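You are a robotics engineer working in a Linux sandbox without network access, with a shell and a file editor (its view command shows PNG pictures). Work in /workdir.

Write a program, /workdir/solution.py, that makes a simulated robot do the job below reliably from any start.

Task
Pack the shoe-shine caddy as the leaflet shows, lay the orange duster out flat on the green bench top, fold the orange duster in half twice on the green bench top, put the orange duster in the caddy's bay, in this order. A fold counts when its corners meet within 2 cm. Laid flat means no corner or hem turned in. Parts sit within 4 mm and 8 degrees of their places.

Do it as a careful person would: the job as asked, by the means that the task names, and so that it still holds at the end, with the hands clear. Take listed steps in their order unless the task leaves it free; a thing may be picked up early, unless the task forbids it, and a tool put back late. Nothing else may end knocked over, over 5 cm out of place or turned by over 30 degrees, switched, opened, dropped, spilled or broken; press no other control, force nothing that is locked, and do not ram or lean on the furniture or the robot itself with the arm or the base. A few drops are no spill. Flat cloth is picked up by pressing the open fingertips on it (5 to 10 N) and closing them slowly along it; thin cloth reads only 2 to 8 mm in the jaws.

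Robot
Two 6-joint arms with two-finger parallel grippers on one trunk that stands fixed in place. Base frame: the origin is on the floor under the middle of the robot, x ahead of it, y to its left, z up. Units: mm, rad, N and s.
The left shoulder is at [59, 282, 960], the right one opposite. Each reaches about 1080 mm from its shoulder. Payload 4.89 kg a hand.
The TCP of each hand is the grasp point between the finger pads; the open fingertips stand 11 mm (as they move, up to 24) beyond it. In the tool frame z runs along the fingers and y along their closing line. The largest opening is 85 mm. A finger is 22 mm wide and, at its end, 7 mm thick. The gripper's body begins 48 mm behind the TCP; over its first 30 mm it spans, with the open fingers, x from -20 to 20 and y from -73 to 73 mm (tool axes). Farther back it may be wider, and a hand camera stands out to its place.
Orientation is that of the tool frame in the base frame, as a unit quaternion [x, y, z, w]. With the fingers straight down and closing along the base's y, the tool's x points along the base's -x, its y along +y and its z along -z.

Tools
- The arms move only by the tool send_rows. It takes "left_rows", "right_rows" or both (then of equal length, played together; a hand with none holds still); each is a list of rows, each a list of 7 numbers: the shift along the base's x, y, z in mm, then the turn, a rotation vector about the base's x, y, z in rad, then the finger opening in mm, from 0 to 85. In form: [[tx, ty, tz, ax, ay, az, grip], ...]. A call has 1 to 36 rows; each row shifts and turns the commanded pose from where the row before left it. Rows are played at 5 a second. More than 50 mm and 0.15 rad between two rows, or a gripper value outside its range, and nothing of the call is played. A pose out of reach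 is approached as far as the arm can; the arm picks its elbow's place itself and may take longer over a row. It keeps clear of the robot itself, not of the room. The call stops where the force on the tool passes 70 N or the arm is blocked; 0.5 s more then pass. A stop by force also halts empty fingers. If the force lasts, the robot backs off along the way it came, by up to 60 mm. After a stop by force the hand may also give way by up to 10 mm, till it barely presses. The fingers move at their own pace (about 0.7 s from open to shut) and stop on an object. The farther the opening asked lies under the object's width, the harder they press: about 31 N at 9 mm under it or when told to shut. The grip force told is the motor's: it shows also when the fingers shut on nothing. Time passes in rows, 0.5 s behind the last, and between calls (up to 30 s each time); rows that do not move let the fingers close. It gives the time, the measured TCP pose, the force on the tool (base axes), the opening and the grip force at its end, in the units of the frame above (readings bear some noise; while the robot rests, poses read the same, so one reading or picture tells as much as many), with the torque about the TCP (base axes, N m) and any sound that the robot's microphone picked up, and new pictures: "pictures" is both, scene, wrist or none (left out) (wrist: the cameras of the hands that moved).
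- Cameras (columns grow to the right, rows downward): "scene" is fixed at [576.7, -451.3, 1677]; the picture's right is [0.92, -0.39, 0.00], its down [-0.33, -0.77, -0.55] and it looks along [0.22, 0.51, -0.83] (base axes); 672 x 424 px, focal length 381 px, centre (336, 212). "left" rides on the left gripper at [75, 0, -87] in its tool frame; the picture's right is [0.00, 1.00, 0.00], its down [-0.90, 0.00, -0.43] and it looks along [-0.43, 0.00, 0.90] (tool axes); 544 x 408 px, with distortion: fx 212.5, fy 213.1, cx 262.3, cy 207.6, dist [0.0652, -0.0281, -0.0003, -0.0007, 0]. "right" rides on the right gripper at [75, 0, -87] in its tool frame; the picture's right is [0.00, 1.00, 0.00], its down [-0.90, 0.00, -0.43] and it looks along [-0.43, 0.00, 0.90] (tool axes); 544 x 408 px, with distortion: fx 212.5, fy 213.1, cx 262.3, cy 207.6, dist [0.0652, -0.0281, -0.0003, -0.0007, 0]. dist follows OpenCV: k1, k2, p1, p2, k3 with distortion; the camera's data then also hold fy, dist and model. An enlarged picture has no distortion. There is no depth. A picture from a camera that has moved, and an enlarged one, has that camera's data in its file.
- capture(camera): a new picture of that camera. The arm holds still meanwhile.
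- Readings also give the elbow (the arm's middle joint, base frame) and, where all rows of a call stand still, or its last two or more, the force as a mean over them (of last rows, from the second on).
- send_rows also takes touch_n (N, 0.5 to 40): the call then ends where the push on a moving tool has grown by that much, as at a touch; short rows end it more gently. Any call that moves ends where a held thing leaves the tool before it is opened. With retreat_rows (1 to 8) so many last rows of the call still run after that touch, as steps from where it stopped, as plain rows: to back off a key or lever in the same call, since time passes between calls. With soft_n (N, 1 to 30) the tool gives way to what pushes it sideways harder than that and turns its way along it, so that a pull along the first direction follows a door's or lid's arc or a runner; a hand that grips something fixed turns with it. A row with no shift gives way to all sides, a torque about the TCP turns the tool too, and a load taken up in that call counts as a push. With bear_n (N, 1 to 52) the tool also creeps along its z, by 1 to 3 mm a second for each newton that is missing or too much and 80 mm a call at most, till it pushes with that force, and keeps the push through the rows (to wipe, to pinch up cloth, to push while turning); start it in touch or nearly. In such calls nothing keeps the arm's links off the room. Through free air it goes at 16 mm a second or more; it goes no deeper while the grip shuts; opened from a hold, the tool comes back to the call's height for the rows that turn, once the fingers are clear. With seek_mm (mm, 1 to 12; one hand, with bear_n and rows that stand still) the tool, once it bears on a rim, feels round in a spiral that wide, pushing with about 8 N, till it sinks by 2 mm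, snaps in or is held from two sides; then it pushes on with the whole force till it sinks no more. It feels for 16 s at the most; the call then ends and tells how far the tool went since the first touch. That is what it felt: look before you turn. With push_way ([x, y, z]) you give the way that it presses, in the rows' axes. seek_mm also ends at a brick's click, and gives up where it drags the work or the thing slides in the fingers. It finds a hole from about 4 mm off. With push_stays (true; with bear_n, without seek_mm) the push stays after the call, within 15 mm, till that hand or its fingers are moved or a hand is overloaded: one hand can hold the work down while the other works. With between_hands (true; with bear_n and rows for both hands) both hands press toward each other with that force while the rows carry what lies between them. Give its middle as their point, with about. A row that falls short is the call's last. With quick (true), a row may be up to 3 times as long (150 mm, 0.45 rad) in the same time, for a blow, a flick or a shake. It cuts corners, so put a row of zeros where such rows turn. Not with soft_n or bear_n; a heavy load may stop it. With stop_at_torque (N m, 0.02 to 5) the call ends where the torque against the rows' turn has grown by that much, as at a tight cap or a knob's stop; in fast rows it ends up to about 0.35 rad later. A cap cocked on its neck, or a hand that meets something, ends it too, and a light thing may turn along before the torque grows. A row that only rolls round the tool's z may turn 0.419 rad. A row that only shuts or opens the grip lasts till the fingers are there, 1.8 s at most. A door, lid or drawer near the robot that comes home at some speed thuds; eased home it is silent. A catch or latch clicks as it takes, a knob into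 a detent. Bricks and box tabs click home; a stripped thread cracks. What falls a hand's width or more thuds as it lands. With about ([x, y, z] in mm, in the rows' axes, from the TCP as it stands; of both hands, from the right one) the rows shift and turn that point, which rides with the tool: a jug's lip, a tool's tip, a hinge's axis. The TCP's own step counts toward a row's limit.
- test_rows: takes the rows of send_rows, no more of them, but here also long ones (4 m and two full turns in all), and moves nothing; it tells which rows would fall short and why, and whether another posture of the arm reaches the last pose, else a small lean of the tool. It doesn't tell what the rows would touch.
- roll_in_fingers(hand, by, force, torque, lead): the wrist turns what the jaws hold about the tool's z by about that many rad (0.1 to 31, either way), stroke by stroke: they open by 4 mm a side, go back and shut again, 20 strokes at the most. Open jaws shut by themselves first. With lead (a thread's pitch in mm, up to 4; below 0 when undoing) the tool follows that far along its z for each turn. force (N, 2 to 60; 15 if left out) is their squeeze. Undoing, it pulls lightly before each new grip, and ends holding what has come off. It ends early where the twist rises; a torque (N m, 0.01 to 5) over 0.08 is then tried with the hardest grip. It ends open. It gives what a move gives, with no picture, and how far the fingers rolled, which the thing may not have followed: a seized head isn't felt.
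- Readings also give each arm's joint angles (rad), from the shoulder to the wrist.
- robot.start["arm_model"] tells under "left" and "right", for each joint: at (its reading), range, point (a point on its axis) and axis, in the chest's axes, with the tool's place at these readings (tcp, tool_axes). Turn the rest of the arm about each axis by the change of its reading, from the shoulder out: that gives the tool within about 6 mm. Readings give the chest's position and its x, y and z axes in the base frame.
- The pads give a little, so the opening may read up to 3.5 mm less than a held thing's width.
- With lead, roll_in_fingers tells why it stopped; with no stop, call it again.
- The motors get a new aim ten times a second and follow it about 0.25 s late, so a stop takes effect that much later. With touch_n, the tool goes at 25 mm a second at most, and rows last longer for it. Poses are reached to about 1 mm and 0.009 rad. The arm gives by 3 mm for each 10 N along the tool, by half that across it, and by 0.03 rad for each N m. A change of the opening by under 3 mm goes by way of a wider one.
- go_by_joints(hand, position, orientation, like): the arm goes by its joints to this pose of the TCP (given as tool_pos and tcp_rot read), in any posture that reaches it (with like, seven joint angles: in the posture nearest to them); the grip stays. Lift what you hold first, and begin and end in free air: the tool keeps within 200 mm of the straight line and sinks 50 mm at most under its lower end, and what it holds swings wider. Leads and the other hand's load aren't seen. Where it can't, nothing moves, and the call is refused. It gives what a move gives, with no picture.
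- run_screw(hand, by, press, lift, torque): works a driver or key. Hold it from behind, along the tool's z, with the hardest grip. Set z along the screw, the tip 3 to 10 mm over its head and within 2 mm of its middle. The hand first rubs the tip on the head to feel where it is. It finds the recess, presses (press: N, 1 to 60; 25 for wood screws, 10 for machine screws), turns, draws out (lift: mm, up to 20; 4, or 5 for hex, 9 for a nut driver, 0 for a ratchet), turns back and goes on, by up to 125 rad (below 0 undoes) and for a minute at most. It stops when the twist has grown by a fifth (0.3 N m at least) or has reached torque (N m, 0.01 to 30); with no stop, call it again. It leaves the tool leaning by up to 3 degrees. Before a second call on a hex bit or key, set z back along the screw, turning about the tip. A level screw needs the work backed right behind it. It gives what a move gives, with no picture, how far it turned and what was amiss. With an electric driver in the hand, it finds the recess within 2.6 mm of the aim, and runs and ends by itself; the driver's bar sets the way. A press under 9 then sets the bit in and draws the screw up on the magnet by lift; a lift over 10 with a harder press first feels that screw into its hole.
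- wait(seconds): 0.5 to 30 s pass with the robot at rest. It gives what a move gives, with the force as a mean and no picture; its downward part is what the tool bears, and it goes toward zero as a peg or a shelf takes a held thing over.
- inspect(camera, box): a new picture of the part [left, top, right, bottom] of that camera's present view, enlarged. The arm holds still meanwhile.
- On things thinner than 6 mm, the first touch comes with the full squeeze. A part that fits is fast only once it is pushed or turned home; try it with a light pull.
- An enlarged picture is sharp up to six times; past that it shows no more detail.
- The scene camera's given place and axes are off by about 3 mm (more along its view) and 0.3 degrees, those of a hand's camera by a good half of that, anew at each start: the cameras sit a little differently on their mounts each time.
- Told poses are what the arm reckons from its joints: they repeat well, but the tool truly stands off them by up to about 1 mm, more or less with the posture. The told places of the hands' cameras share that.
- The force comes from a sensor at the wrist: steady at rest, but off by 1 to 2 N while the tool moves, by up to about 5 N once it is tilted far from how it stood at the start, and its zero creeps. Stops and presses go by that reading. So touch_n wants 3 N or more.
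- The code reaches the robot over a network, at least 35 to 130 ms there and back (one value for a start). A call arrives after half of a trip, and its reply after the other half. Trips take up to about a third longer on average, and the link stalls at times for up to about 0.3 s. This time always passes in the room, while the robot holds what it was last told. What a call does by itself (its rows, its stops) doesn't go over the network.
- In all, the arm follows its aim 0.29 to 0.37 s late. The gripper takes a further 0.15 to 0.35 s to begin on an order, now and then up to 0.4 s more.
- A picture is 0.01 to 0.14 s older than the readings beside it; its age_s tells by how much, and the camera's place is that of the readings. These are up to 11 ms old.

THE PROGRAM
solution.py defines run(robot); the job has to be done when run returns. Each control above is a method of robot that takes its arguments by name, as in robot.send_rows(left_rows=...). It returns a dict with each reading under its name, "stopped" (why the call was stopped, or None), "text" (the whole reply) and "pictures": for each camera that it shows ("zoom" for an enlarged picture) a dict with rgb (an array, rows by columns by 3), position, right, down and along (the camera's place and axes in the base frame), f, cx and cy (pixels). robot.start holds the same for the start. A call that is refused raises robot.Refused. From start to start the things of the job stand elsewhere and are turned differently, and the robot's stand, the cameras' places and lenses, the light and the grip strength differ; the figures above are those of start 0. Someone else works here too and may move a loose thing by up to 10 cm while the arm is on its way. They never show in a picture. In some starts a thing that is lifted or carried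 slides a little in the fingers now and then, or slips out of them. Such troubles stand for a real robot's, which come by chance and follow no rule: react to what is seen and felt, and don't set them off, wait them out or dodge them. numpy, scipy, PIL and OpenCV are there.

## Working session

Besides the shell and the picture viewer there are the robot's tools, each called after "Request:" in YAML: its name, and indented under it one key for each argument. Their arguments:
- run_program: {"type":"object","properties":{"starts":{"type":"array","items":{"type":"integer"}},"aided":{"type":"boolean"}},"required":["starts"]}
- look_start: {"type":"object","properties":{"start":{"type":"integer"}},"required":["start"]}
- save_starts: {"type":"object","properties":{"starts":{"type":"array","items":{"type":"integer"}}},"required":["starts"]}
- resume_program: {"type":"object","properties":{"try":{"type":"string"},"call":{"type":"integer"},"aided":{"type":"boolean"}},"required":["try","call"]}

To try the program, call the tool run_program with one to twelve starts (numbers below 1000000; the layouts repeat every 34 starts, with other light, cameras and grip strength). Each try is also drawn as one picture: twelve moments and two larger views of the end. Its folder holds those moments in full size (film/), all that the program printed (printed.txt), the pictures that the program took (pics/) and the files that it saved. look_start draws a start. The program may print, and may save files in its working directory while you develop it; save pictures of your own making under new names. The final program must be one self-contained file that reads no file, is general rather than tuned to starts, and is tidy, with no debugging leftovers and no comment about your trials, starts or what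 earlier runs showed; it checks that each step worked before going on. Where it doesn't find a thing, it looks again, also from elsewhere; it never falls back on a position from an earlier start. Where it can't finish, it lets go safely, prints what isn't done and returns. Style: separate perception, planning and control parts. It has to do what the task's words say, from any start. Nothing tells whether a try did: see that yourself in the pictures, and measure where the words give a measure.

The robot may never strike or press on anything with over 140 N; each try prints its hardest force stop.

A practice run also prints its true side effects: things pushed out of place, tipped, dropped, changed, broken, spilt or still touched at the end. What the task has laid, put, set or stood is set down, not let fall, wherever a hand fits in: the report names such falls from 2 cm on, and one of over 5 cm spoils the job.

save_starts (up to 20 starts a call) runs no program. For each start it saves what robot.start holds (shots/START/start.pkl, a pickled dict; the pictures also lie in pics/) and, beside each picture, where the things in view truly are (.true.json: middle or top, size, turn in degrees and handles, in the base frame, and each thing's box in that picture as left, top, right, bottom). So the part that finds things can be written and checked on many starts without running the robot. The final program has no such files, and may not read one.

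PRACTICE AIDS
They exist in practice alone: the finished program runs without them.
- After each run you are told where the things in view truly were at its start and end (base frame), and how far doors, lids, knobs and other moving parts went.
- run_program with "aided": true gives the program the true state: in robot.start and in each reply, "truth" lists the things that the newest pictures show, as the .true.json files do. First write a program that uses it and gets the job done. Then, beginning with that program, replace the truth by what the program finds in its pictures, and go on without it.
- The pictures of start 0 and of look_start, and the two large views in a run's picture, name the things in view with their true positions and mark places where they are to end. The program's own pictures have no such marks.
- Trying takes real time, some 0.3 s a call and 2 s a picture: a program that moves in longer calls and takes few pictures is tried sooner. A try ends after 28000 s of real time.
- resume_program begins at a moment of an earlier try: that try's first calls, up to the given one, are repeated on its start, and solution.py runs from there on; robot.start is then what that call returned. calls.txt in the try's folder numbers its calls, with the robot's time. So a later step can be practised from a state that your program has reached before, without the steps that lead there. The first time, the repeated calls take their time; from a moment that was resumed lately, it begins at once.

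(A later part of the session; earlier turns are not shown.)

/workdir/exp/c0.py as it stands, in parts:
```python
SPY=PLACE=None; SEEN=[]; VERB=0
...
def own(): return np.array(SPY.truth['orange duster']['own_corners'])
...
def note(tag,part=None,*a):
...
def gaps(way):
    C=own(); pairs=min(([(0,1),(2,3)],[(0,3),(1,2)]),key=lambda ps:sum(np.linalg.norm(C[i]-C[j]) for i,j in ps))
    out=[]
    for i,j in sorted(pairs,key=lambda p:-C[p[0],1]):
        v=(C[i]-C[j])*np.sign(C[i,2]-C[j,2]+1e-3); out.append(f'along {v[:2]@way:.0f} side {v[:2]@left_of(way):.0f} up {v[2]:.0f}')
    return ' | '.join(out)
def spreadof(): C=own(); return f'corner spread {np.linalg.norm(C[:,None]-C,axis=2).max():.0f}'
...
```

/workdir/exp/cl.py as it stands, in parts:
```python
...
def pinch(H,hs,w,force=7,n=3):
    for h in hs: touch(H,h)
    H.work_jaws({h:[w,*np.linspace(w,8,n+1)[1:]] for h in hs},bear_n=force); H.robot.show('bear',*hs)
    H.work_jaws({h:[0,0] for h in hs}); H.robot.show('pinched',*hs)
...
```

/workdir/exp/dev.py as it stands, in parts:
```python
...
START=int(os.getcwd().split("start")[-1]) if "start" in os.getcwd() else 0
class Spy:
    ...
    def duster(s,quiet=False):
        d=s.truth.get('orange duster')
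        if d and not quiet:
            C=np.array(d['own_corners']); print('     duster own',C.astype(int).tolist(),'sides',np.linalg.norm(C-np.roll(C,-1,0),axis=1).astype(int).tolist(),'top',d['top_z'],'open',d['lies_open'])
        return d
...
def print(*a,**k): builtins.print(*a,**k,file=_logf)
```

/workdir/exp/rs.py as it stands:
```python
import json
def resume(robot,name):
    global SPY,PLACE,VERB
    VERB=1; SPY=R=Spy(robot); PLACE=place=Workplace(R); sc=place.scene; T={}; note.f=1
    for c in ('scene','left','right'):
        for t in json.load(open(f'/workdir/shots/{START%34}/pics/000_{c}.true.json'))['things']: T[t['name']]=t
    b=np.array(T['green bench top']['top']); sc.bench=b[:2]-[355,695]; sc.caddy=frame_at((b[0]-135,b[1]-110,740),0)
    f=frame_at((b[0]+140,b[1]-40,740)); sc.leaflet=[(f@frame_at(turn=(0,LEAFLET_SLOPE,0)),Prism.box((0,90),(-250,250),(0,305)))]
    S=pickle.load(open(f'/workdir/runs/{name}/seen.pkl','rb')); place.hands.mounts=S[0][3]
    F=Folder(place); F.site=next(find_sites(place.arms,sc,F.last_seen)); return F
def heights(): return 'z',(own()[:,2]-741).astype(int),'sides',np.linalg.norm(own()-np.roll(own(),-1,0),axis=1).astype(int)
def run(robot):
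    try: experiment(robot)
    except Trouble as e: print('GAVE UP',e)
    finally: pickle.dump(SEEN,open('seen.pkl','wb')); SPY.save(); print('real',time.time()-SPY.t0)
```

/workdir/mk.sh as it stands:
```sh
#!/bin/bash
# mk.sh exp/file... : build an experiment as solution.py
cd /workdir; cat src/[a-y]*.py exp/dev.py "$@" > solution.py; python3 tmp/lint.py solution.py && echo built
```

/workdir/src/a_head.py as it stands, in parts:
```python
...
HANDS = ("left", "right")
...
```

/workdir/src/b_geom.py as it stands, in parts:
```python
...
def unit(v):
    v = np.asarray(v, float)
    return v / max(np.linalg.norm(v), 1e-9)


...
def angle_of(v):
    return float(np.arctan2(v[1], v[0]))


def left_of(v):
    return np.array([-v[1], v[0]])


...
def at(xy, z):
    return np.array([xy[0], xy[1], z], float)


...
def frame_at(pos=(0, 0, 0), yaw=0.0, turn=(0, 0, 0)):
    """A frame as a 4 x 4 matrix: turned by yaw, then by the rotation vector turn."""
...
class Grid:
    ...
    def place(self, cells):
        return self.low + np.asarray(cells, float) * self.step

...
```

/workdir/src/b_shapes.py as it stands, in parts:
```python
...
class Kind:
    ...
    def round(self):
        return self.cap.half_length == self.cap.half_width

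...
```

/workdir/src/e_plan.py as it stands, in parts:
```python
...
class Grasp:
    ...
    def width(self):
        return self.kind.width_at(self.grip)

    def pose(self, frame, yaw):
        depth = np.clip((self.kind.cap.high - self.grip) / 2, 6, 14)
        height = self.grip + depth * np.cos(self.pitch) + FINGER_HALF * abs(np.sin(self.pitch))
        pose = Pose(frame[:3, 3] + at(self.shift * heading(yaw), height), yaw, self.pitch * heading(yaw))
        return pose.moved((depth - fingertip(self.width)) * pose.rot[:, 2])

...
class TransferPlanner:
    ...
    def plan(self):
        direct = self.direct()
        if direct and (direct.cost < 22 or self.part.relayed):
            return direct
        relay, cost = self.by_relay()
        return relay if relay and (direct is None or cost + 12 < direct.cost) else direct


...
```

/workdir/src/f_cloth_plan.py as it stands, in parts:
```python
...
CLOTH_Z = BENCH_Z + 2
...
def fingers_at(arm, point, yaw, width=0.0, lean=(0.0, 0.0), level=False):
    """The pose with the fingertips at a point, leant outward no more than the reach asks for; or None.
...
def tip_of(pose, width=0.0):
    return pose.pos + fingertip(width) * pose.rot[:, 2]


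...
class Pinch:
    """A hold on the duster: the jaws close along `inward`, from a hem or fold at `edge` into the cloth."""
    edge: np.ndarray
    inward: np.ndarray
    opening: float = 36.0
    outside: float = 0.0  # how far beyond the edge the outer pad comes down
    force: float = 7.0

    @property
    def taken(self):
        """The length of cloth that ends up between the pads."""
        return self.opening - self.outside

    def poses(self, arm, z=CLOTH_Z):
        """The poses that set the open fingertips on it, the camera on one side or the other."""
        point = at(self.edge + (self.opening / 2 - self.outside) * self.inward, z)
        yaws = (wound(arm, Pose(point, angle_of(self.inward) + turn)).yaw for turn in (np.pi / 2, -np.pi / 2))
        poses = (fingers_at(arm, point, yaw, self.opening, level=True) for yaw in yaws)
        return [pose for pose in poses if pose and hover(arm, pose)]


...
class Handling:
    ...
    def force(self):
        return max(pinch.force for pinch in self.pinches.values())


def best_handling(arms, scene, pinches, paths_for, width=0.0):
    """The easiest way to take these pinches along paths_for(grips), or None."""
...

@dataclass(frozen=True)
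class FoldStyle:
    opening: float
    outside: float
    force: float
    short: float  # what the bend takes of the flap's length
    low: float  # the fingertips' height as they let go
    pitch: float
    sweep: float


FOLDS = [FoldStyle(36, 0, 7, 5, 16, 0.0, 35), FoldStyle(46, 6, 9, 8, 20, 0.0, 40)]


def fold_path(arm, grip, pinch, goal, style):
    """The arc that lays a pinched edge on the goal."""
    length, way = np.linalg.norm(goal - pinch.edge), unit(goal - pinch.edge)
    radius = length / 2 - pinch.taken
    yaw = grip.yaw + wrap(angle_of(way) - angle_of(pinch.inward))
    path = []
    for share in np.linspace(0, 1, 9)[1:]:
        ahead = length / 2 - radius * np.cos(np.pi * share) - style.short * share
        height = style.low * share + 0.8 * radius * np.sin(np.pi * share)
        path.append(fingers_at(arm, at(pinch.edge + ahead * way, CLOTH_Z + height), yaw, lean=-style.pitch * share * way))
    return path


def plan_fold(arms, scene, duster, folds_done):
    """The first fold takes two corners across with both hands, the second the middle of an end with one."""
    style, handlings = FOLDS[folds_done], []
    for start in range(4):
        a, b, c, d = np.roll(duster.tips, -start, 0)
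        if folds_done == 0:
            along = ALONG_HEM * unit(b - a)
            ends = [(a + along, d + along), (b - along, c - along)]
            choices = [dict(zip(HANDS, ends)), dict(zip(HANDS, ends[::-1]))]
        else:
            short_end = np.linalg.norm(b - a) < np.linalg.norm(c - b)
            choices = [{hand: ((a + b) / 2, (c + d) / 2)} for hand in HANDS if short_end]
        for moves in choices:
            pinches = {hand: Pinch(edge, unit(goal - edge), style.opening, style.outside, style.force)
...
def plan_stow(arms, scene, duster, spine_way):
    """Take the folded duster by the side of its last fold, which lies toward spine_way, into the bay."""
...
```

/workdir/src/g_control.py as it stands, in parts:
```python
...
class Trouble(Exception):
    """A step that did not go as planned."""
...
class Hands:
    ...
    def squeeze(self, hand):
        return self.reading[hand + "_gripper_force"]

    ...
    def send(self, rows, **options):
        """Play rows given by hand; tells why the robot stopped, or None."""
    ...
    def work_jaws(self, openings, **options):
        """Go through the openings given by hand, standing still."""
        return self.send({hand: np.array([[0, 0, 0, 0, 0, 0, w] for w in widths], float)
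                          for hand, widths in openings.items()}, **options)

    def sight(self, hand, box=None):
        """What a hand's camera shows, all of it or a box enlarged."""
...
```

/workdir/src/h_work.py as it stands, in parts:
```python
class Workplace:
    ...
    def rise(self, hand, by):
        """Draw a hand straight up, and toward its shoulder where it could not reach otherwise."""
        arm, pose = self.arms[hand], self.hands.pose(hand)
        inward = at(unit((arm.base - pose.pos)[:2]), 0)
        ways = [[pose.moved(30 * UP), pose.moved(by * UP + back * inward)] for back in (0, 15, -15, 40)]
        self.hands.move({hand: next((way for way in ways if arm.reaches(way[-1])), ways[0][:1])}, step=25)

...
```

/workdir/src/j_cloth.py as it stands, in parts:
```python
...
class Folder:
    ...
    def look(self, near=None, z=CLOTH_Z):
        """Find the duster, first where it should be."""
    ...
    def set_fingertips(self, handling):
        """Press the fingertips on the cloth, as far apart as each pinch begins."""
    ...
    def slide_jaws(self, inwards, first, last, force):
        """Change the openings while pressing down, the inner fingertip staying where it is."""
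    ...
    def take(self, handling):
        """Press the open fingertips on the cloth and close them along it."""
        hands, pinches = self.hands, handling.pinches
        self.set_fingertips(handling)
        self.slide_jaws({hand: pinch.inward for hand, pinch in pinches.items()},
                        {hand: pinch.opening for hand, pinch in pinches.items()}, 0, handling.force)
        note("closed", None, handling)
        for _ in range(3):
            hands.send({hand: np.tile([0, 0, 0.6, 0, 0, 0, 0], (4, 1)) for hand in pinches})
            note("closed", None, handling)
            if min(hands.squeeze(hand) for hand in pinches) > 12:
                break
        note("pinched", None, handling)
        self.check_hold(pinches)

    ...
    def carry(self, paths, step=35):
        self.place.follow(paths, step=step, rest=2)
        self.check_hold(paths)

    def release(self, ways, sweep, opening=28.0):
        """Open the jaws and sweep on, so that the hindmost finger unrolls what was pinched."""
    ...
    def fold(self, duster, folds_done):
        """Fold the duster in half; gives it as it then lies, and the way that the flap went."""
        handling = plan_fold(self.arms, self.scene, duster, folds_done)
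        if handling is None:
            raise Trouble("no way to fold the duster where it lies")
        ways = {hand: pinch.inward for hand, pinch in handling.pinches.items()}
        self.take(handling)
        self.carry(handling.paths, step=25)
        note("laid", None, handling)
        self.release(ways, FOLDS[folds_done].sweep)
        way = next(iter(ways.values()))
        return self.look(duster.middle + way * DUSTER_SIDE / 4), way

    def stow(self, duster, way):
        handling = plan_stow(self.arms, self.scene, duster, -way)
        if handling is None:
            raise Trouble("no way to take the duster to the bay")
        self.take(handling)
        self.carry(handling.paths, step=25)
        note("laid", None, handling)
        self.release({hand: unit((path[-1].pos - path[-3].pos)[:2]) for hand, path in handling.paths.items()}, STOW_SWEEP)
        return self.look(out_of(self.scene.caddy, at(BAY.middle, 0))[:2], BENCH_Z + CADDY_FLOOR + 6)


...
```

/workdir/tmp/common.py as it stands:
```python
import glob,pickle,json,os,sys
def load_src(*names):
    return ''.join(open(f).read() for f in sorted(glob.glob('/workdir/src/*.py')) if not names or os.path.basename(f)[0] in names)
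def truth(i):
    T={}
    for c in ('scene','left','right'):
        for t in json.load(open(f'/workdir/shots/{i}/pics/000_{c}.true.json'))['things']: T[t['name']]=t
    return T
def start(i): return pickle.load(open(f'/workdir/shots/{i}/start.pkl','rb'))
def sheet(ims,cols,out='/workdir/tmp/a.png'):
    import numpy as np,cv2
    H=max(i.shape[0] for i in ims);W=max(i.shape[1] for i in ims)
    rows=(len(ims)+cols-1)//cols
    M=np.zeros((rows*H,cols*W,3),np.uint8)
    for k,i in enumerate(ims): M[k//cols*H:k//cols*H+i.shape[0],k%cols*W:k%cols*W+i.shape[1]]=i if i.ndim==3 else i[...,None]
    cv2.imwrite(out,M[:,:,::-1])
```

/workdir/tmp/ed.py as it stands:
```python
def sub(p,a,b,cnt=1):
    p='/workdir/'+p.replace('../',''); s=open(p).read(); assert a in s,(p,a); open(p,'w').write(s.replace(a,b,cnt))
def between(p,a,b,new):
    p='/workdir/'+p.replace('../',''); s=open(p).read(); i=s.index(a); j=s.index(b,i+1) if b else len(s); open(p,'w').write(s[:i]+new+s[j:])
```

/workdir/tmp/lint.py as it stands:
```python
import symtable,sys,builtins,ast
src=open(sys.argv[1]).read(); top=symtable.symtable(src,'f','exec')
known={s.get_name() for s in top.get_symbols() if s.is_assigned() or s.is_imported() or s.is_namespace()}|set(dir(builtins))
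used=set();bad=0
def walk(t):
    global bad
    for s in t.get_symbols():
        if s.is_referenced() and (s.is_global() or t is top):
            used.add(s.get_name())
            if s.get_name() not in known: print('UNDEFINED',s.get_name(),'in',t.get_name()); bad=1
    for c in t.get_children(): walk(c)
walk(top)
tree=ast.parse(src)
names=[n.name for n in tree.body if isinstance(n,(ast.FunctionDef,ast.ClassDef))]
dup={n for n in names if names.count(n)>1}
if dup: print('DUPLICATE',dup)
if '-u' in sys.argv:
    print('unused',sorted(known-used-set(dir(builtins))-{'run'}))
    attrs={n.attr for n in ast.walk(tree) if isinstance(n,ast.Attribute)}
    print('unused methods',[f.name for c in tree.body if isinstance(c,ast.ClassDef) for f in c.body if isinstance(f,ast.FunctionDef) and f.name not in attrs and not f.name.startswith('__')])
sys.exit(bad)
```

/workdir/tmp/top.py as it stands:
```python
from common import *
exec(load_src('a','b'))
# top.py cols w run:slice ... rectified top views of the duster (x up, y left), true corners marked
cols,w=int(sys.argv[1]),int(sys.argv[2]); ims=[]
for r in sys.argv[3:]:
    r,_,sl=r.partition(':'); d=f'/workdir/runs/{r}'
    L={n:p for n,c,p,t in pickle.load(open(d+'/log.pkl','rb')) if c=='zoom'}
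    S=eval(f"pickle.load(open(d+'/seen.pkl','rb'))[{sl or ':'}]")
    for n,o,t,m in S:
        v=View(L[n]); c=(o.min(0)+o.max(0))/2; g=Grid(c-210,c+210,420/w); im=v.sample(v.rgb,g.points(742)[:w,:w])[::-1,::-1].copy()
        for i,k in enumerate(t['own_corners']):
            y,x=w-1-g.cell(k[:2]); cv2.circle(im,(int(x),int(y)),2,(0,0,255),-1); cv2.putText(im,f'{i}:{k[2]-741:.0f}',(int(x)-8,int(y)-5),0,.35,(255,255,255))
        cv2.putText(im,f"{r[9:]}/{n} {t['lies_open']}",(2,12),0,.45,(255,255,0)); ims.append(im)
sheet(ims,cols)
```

```bash
cd /workdir; cut -c1-150 runs/025_start3/dev.txt | grep -v "   call"; python3 tmp/top.py 4 420 025_start3
```

```text
[2 183] seen share 1.02/0.99 top 769 [275 272 270 266 379 386] flat  0:0.9 2:0.8 1:0.7 3:0.3
z [ 0 28  0  2] sides [266 264 275 268]
[10 199] seen share 1.04/1.0 top 765 [273 279 277 271 391 386] flat  2:1.0 1:0.7 0:0.6 3:0.6
z [ 0 24  0  2] sides [273 269 275 272]
[16 216] closed w5.2 g4 F9 w3.6 g7 F8
[17 218] closed w2.3 g34 F3 w2.9 g5 F3
[18 220] closed w2.3 g34 F0 w2.9 g4 F0
[19 221] closed w2.3 g34 F-0 w2.9 g5 F0
[19 221] pinched l:3 r:2 w2.3 g34 lean0.0 w2.9 g5 lean0.0
[20 226] laid l w2.3 F[ 0.7 -0.4  0.2] r w2.9 F[0.1 0.7 2.5]
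[25 238] seen share 0.47/0.46 top 759 [283 120 274 118 303 303]   -:0.5 0:0.4 -:0.3 1:0.3 2:0.1
FOLD1 along -45 side 1 up 7 | along 41 side 2 up 4
[39 267] seen share 0.54/0.53 top 760 [282 138 279 137 311 313]   3:0.8 2:0.7 -:0.6 -:0.3
IRONED along 10 side -2 up 19 | along 17 side -3 up 7
[47 286] seen share 0.54/0.53 top 759 [278 138 283 138 311 314]   2:0.8 3:0.8 -:0.5 -:0.3
IRONED along 12 side -1 up 18 | along 18 side -3 up 7
[52 295] closed w3.2 g13 F11
[53 297] closed w3.2 g13 F4
[53 297] pinched l:- w3.2 g13 lean0.0
[54 301] laid l w3.2 F[1.4 0.8 2.7]
[58 307] seen share 0.27/0.27 top 780 [136 135 139 132 193 191]   -:0.6 -:0.5 -:0.4 2:0.4
FOLD2 corner spread 67
[66 321] seen share 0.27/0.27 top 776 [134 138 136 133 194 189]   -:0.7 -:0.5 2:0.4 3:0.4 -:0.4
IRONED corner spread 58 [[836. 426. 741.]
 [806. 404. 767.]
 [849. 427. 745.]
 [855. 420. 741.]]
real 176.79728770256042
```

View /workdir/tmp/a.png

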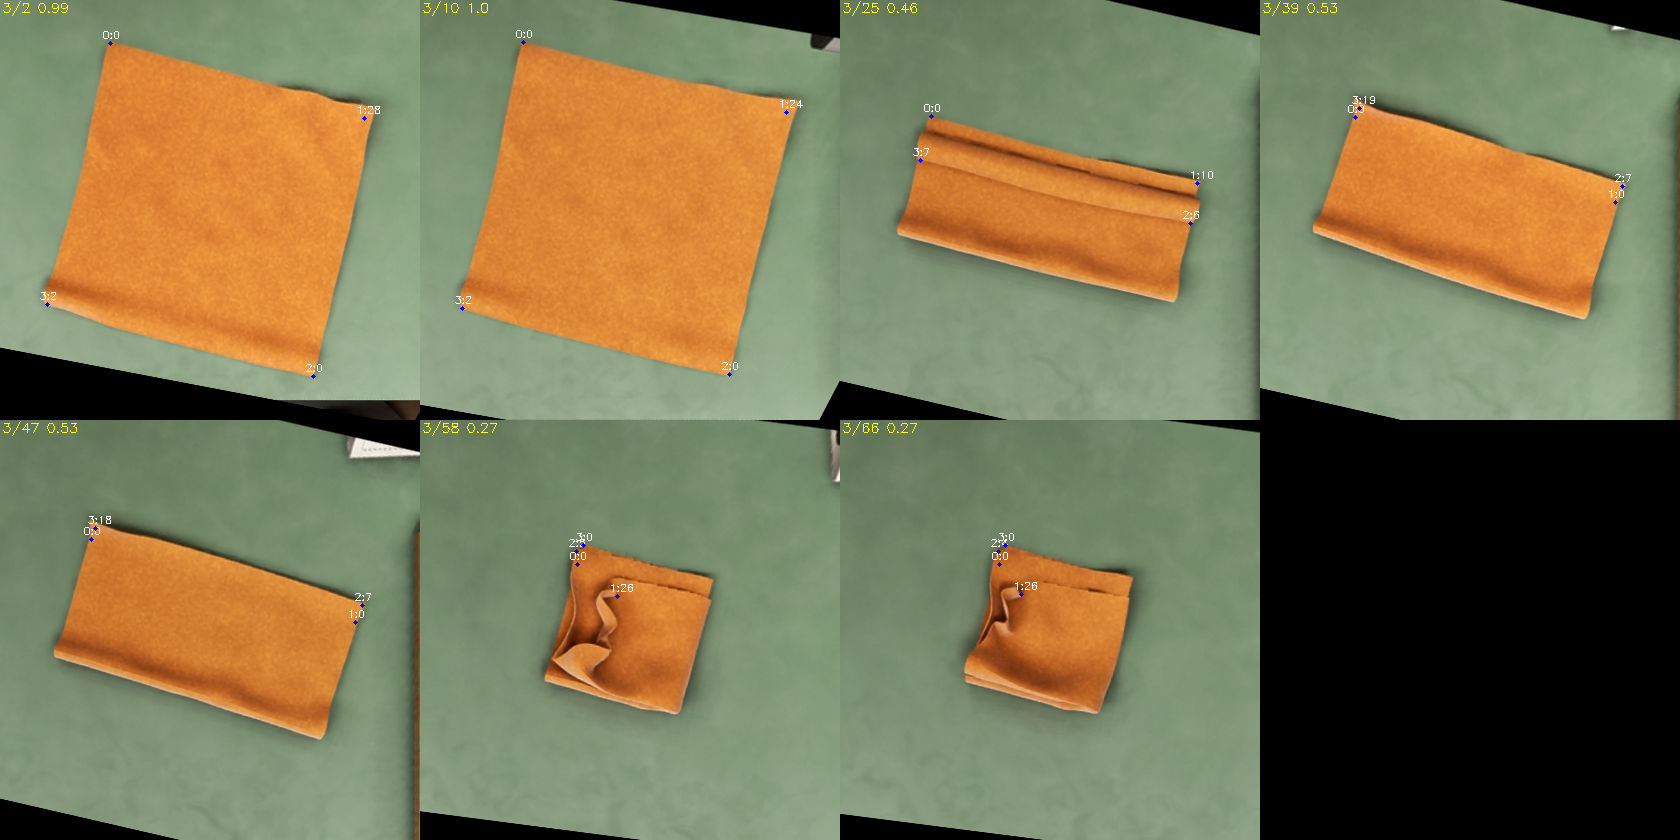

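```bash
cd /workdir/tmp; python3 - <<'E'
from ed import *
F='src/f_cloth_plan.py'; J='src/j_cloth.py'
sub(F,'''    force: float = 7.0

''','''    force: float = 7.0
    even: bool = False  # whether both fingertips move as the jaws close; else the inner one stays

''')
between(F,'@dataclass(frozen=True)\nclass FoldStyle','STOW =','''@dataclass(frozen=True)
class FoldStyle:
    opening: float
    force: float
    inset: float
    low: float  # the fingertips' height as they let go
    pitch: float
    sweep: float


FOLDS = [FoldStyle(38, 7, 30, 12, 0.6, 20), FoldStyle(50, 9, 0, 14, 0.6, 20)]


def fold_path(arm, grip, way, style):
    """Lift the duster by its middle line till both halves hang, and draw it out along a way."""
    middle = tip_of(grip, style.opening)[:2]
    stations = ((0, 50, 0), (-40, 110, 0), (-100, 145, 0), (-45, 105, 0.3), (20, 48, 0.7), (68, style.low, 1))
    return [fingers_at(arm, at(middle + ahead * way, CLOTH_Z + height), grip.yaw, lean=-style.pitch * share * way)
            for ahead, height, share in stations]


def plan_fold(arms, scene, duster, folds_done):
    """Both hands take the middle line for the first fold, one hand for the second. Also gives the way drawn."""
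    style, plans = FOLDS[folds_done], []
    for start in range(4):
        a, b, c, d = np.roll(duster.tips, -start, 0)
        ends = [(a + d) / 2, (b + c) / 2]
        line = unit(ends[1] - ends[0])
        if folds_done == 0:
            choices = [dict(zip(hands, (ends[0] + style.inset * line, ends[1] - style.inset * line)))
                       for hands in (HANDS, HANDS[::-1])]
        else:
            short_end = np.linalg.norm(b - a) < np.linalg.norm(c - b)
            choices = [{hand: np.mean(ends, 0)} for hand in HANDS if short_end]
        way = left_of(line)
        for spots in choices:
            pinches = {hand: Pinch(spot, way, style.opening, style.opening / 2, style.force, even=True)
                       for hand, spot in spots.items()}
            handling = best_handling(arms, scene, pinches, lambda grips: {
                hand: fold_path(arms[hand], grip, way, style) for hand, grip in grips.items()})
            if handling:
                plans.append((handling, way))
    return min(plans, key=lambda plan: plan[0].cost, default=(None, None))


''')
sub(J,"{hand: pinch.inward for hand, pinch in pinches.items()},\n","{hand: pinch.inward * (not pinch.even) for hand, pinch in pinches.items()},\n")
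between(J,"        handling = plan_fold(","    def stow",'''        handling, way = plan_fold(self.arms, self.scene, duster, folds_done)
        if handling is None:
            raise Trouble("no way to fold the duster where it lies")
        self.take(handling)
        self.carry(handling.paths, step=25)
        note("laid", None, handling)
        self.release({hand: way for hand in handling.grips}, FOLDS[folds_done].sweep, 20)
        return self.look(duster.middle), way

''')
sub(J,"plan_stow(self.arms, self.scene, duster, -way)","plan_stow(self.arms, self.scene, duster, way)")
E
cat > ../exp/x1.py <<'E'
def rel(way): C=own(); return ((C-C.mean(0))@frame_at(yaw=angle_of(way))[:3,:3]).round().astype(int).tolist()
def experiment(robot):
    F=resume(robot,f'024_start{START}'); d=F.look(F.site.middle); print(*heights())
    d,way=F.fold(d,0); print('FOLD1',gaps(way),way)
    d,way=F.fold(d,1); print('FOLD2',spreadof(),rel(way),way)
    d=F.stow(d,way); print('STOWED',spreadof(),rel(way))
E
cd ..; ./mk.sh exp/c0.py exp/rs.py exp/x1.py
```

```text
built
```

Request:
resume_program:
  try: "024_start2"
  call: 78
  aided: true

```text
start 2: the program ran to its end; ended at 302 s after 44 calls; force stops 0; side effects: none; picture: runs/026_start2/film.png
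truly, at the start (base frame, mm): black wax tin middle [794.0, -361.0, 753.0], turned -137.0 degrees; brown wax tin middle [656.0, -253.0, 753.0], turned -10.0 degrees; cream wax tin middle [1048.0, -280.0, 753.0], turned -107.0 degrees; black dauber middle [892.0, -260.0, 768.0], turned 122.0 degrees; brown dauber middle [695.0, -320.0, 768.0], turned 143.0 degrees; cream dauber middle [676.0, -435.0, 768.0], turned 160.0 degrees; blue cream pot middle [750.0, -489.0, 763.0], turned -116.0 degrees; red cream pot middle [625.0, -330.0, 763.0], turned 87.0 degrees; black buffing brush middle [774.0, -265.0, 758.0], turned 3.0 degrees; brown buffing brush middle [920.0, -412.0, 758.0], turned 37.0 degrees; orange duster middle [789.0, 240.0, 755.0], its own corners [[868.0, 308.0, 745.0], [863.0, 229.0, 741.0], [800.0, 120.0, 774.0], [672.0, 299.0, 745.0]], 37% lying open; green bench top top [930.0, 100.0, 740.0], turned -90.0 degrees; caddy's bay top [702.0, -10.0, 752.0], turned -90.0 degrees; shoe-shine caddy middle [795.0, -10.0, 758.0], turned -90.0 degrees
truly, at the end (base frame, mm): black wax tin middle [794.0, -361.0, 753.0], turned -137.0 degrees; brown wax tin middle [656.0, -253.0, 753.0], turned -10.0 degrees; cream wax tin middle [1048.0, -280.0, 753.0], turned -107.0 degrees; black dauber middle [892.0, -260.0, 768.0], turned 122.0 degrees; brown dauber middle [695.0, -320.0, 768.0], turned 143.0 degrees; cream dauber middle [676.0, -435.0, 768.0], turned 160.0 degrees; blue cream pot middle [750.0, -489.0, 763.0], turned -116.0 degrees; red cream pot middle [625.0, -330.0, 763.0], turned 87.0 degrees; black buffing brush middle [774.0, -265.0, 758.0], turned 3.0 degrees; brown buffing brush middle [920.0, -412.0, 758.0], turned 37.0 degrees; orange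 duster middle [686.0, -48.0, 771.0], its own corners [[752.0, -108.0, 770.0], [745.0, -96.0, 755.0], [692.0, 28.0, 757.0], [656.0, 16.0, 766.0]], 19% lying open; green bench top top [930.0, 100.0, 740.0], turned -90.0 degrees; caddy's bay top [702.0, -10.0, 752.0], turned -90.0 degrees; shoe-shine caddy middle [795.0, -10.0, 758.0], turned -90.0 degrees
```

```bash
cd /workdir; cut -c1-150 runs/026_start2/dev.txt | grep -v "   call"; python3 tmp/top.py 4 420 026_start2; python3 - <<'E'
import cv2,glob,numpy as np
f=sorted(glob.glob('/workdir/runs/026_start2/film/*')); a=cv2.imread('/workdir/tmp/a.png')
ims=[cv2.resize(cv2.imread(x),(280,210)) for x in f[:12]]
cv2.imwrite('/workdir/tmp/a.png',np.vstack([a,np.hstack(ims[:6]),np.hstack(ims[6:12])]))
E
```

```text
[2 181] seen share 1.03/1.0 top 751 [266 268 271 268 374 385] flat  2:0.8 1:0.5 0:0.4 3:0.4
z [0 4 0 0] sides [273 265 265 272]
[8 206] closed w2.4 g4 F7 w2.4 g6 F7
[9 208] closed w2.4 g5 F3 w2.4 g6 F4
[10 209] closed w2.4 g5 F2 w2.4 g7 F1
[11 211] closed w2.4 g5 F-1 w2.4 g7 F-0
[11 211] pinched r:- l:- w2.4 g5 lean0.4 w2.4 g7 lean0.0
[12 216] laid r w2.4 F[-0.5  1.6  0.2] l w2.4 F[-0.5 -1.   2.3]
[17 230] seen share 0.54/0.53 top 757 [279 131 277 139 304 314]   -:0.8 0:0.6 -:0.6 2:0.4
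FOLD1 along -4 side -9 up 1 | along -3 side -7 up 6 [-0.9  0.5]
[22 248] closed w8.0 g3 F10
[23 249] closed w7.6 g2 F7
[24 251] closed w2.8 g17 F2
[24 251] pinched l:- w2.8 g17 lean0.0
[25 256] laid l w2.8 F[-0.1 -1.3  0.5]
[29 265] seen share 0.29/0.29 top 766 [141 130 150 136 191 203]   -:0.9 -:0.6 -:0.3 0:0.1 2:0.1
FOLD2 corner spread 56 [[14, -26, 1], [-4, -3, 3], [-12, 0, -2], [2, 28, -3]] [0.4 0.9]
[34 275] closed w6.4 g6 F9
[35 277] closed w5.6 g5 F6
[36 278] closed w5.2 g4 F3
[37 281] closed w1.2 g19 F3
[37 281] pinched l:- w1.2 g19 lean0.0
[39 290] laid l w0.8 F[-0.3 -0.8  0.2]
[44 302] seen share 0.42/0.19 top 808 [175 236 172 238 295 292]   -:0.3 -:0.3 -:0.2 -:0.2 -:0.1
STOWED corner spread 157 [[-44, -66, 8], [-36, -55, -7], [53, 47, -5], [27, 74, 4]]
real 169.30609011650085
```

View /workdir/tmp/a.png

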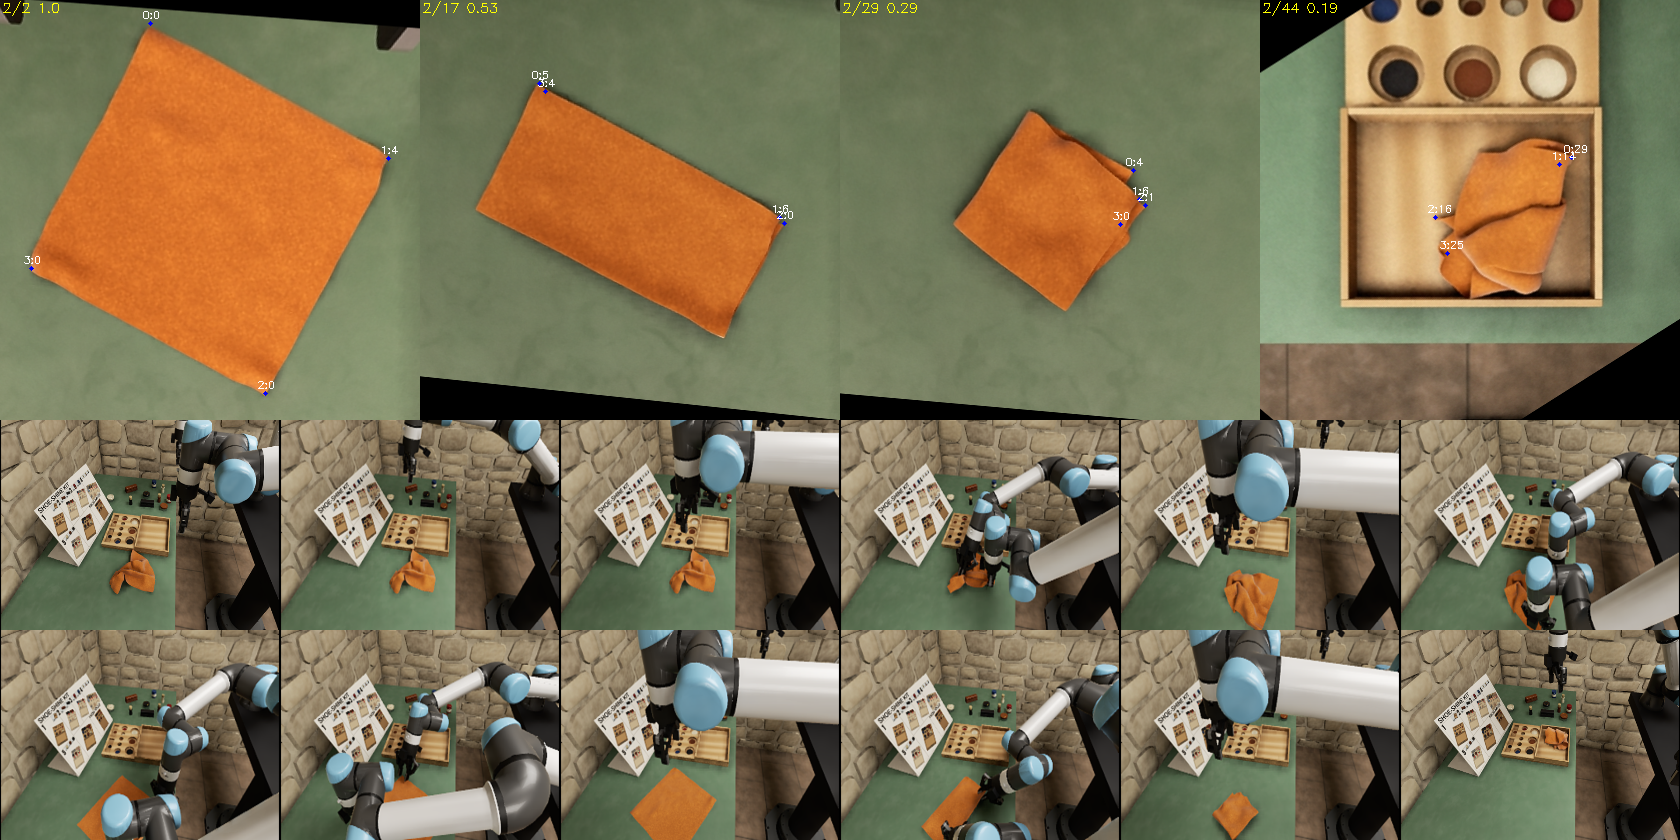

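```bash
cd /workdir; cat > exp/x1.py <<'E'
def experiment(robot):
    F=resume(robot,f'024_start{START}'); H=F.hands; d=F.look(F.site.middle); way=np.array([-.88,.48]); way=unit(way); al=left_of(way); h='left'
    def st(tag): print(tag,f"w{H.width(h)} g{H.squeeze(h):.0f} F{H.force(h)[2]:.0f} z{tip_of(H.pose(h))[2]:.1f} t{SPY.last['clock']}")
    def pic(): H.sight(h,(202,165,322,255))
    for off,across,w,f in ((-80,0,50,9),(0,-50,60,16),(80,50,50,9)):
        p=Pinch(d.middle+off*al+across*way,al,w,w/2,f,even=True); print('--',off,across,w,f)
        hd=best_handling(F.arms,F.scene,{h:p},lambda g:{h:[g[h]]}); F.set_fingertips(hd); st('set')
        F.slide_jaws({h:0*al},{h:w},14,f); st('14'); pic()
        H.work_jaws({h:[0]}); st('0'); pic()
        if H.squeeze(h)<12:
            H.reading=SPY.wait(seconds=3); st('waited')
        if H.squeeze(h)<12:
            H.work_jaws({h:[H.width(h)+3.5,0]}); st('again')
        H.send({h:np.tile([0,0,8,0,0,0,0],(3,1))}); st('lift'); pic()
        H.send({h:np.tile([0,0,-8,0,0,0,0],(3,1))}); F.slide_jaws({h:0*al},{h:0},w,5); F.place.rise(h,70)
    F.look()
E
./mk.sh exp/c0.py exp/rs.py exp/x1.py
```

```text
built
```

```bash
cd /workdir; ls; ls src exp; wc -l src/*.py; cat mk.sh; cat exp/x1.py; cat exp/rs.py; cat exp/c0.py
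```

```text
__pycache__
exp
mk.sh
pics
runs
shots
solution.py
src
start0
tmp
exp:
c0.py
c1.py
cl.py
core0.py
dev.py
e1.py
e2.py
e3.py
e4.py
e5.py
e6.py
e7.py
e8.py
f1.py
pk.py
rs.py
v.py
x1.py

src:
a_head.py
b_geom.py
b_shapes.py
c1_see.py
c2_things.py
c3_cloth.py
d_arm.py
e_plan.py
f_cloth_plan.py
g_control.py
h_work.py
i_pack.py
j_cloth.py
    18 src/a_head.py
   233 src/b_geom.py
   107 src/b_shapes.py
   145 src/c1_see.py
   230 src/c2_things.py
   139 src/c3_cloth.py
    75 src/d_arm.py
   352 src/e_plan.py
   306 src/f_cloth_plan.py
    99 src/g_control.py
   140 src/h_work.py
   192 src/i_pack.py
   217 src/j_cloth.py
  2253 total
#!/bin/bash
# mk.sh exp/file... : build an experiment as solution.py
cd /workdir; cat src/[a-y]*.py exp/dev.py "$@" > solution.py; python3 tmp/lint.py solution.py && echo built
def experiment(robot):
    F=resume(robot,f'024_start{START}'); H=F.hands; d=F.look(F.site.middle); way=np.array([-.88,.48]); way=unit(way); al=left_of(way); h='left'
    def st(tag): print(tag,f"w{H.width(h)} g{H.squeeze(h):.0f} F{H.force(h)[2]:.0f} z{tip_of(H.pose(h))[2]:.1f} t{SPY.last['clock']}")
    def pic(): H.sight(h,(202,165,322,255))
    for off,across,w,f in ((-80,0,50,9),(0,-50,60,16),(80,50,50,9)):
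        p=Pinch(d.middle+off*al+across*way,al,w,w/2,f,even=True); print('--',off,across,w,f)
        hd=best_handling(F.arms,F.scene,{h:p},lambda g:{h:[g[h]]}); F.set_fingertips(hd); st('set')
        F.slide_jaws({h:0*al},{h:w},14,f); st('14'); pic()
        H.work_jaws({h:[0]}); st('0'); pic()
        if H.squeeze(h)<12:
            H.reading=SPY.wait(seconds=3); st('waited')
        if H.squeeze(h)<12:
            H.work_jaws({h:[H.width(h)+3.5,0]}); st('again')
        H.send({h:np.tile([0,0,8,0,0,0,0],(3,1))}); st('lift'); pic()
        H.send({h:np.tile([0,0,-8,0,0,0,0],(3,1))}); F.slide_jaws({h:0*al},{h:0},w,5); F.place.rise(h,70)
    F.look()
import json
def resume(robot,name):
    global SPY,PLACE,VERB
    VERB=1; SPY=R=Spy(robot); PLACE=place=Workplace(R); sc=place.scene; T={}; note.f=1
    for c in ('scene','left','right'):
        for t in json.load(open(f'/workdir/shots/{START%34}/pics/000_{c}.true.json'))['things']: T[t['name']]=t
    b=np.array(T['green bench top']['top']); sc.bench=b[:2]-[355,695]; sc.caddy=frame_at((b[0]-135,b[1]-110,740),0)
    f=frame_at((b[0]+140,b[1]-40,740)); sc.leaflet=[(f@frame_at(turn=(0,LEAFLET_SLOPE,0)),Prism.box((0,90),(-250,250),(0,305)))]
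    S=pickle.load(open(f'/workdir/runs/{name}/seen.pkl','rb')); place.hands.mounts=S[0][3]
    F=Folder(place); F.site=next(find_sites(place.arms,sc,F.last_seen)); return F
def heights(): return 'z',(own()[:,2]-741).astype(int),'sides',np.linalg.norm(own()-np.roll(own(),-1,0),axis=1).astype(int)
def run(robot):
    try: experiment(robot)
    except Trouble as e: print('GAVE UP',e)
    finally: pickle.dump(SEEN,open('seen.pkl','wb')); SPY.save(); print('real',time.time()-SPY.t0)
SPY=PLACE=None; SEEN=[]; VERB=0
np.set_printoptions(precision=1,suppress=True,linewidth=200)
def own(): return np.array(SPY.truth['orange duster']['own_corners'])
def which(p):
    d=np.linalg.norm(own()[:,:2]-p[:2],axis=1); return f'{d.argmin()}' if d.min()<22 else '-'
def note(tag,part=None,*a):
    R=SPY; H=PLACE.hands; head=f"[{R.n} {R.last['clock']:.0f}] {tag}"
    if tag=='seen':
        d=a[0]; t=R.truth['orange duster']; C=own(); SEEN.append((R.n,d.outline,t,PLACE.hands.mounts))
        print(head,f"share {d.share:.2f}/{t['lies_open']} top {t['top_z']:.0f}",np.round(np.r_[d.sides,d.diagonals]).astype(int) if d.share>.8 or hasattr(note,'f') else '','flat' if d.flat else '','' if d.whole else 'CUT',' '.join(f'{which(k.tip)}:{k.score:.1f}' for k in d.corners[:5]))
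    elif tag=='plan': note.plan=' '.join(f"{h[0]}:{which(p.edge)}" for h,p in a[0].pinches.items())
    elif tag=='pinched': print(head,note.plan,*[f"w{H.width(h)} g{H.squeeze(h):.0f} lean{np.linalg.norm(H.pose(h).lean):.1f}" for h,p in a[0].pinches.items()])
    elif tag=='closed' and VERB: print(head,*[f"w{H.width(h)} g{H.squeeze(h):.0f} F{H.force(h)[2]:.0f}" for h in a[0].pinches])
    elif tag=='laid': print(head,*[f"{h[0]} w{H.width(h)} F{H.force(h)}" for h in a[0].pinches])
    elif tag=='site': print(head,a[0].middle,a[0].yaw)
def gaps(way):
    C=own(); pairs=min(([(0,1),(2,3)],[(0,3),(1,2)]),key=lambda ps:sum(np.linalg.norm(C[i]-C[j]) for i,j in ps))
    out=[]
    for i,j in sorted(pairs,key=lambda p:-C[p[0],1]):
        v=(C[i]-C[j])*np.sign(C[i,2]-C[j,2]+1e-3); out.append(f'along {v[:2]@way:.0f} side {v[:2]@left_of(way):.0f} up {v[2]:.0f}')
    return ' | '.join(out)
def spreadof(): C=own(); return f'corner spread {np.linalg.norm(C[:,None]-C,axis=2).max():.0f}'
def cloth(place):
    F=Folder(place); d=F.flatten(); note.f=1
    d,way=F.fold(d,0); print('FOLD1',gaps(way))
    if d.share<0.45 or d.share>0.6: return
    d,way=F.fold(d,1); C=own(); print('FOLD2',spreadof(),((C-C[C[:,2].argmin()])[np.argsort(C[:,2])]@frame_at(yaw=angle_of(way))[:3,:3])[1:].round().tolist())
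    if d.share>0.36: return
    d=F.stow(d,way); print('STOWED',spreadof(),into(place.scene.caddy,at(SPY.truth['orange duster']['centre'],0))[:2]-BAY.middle)
```

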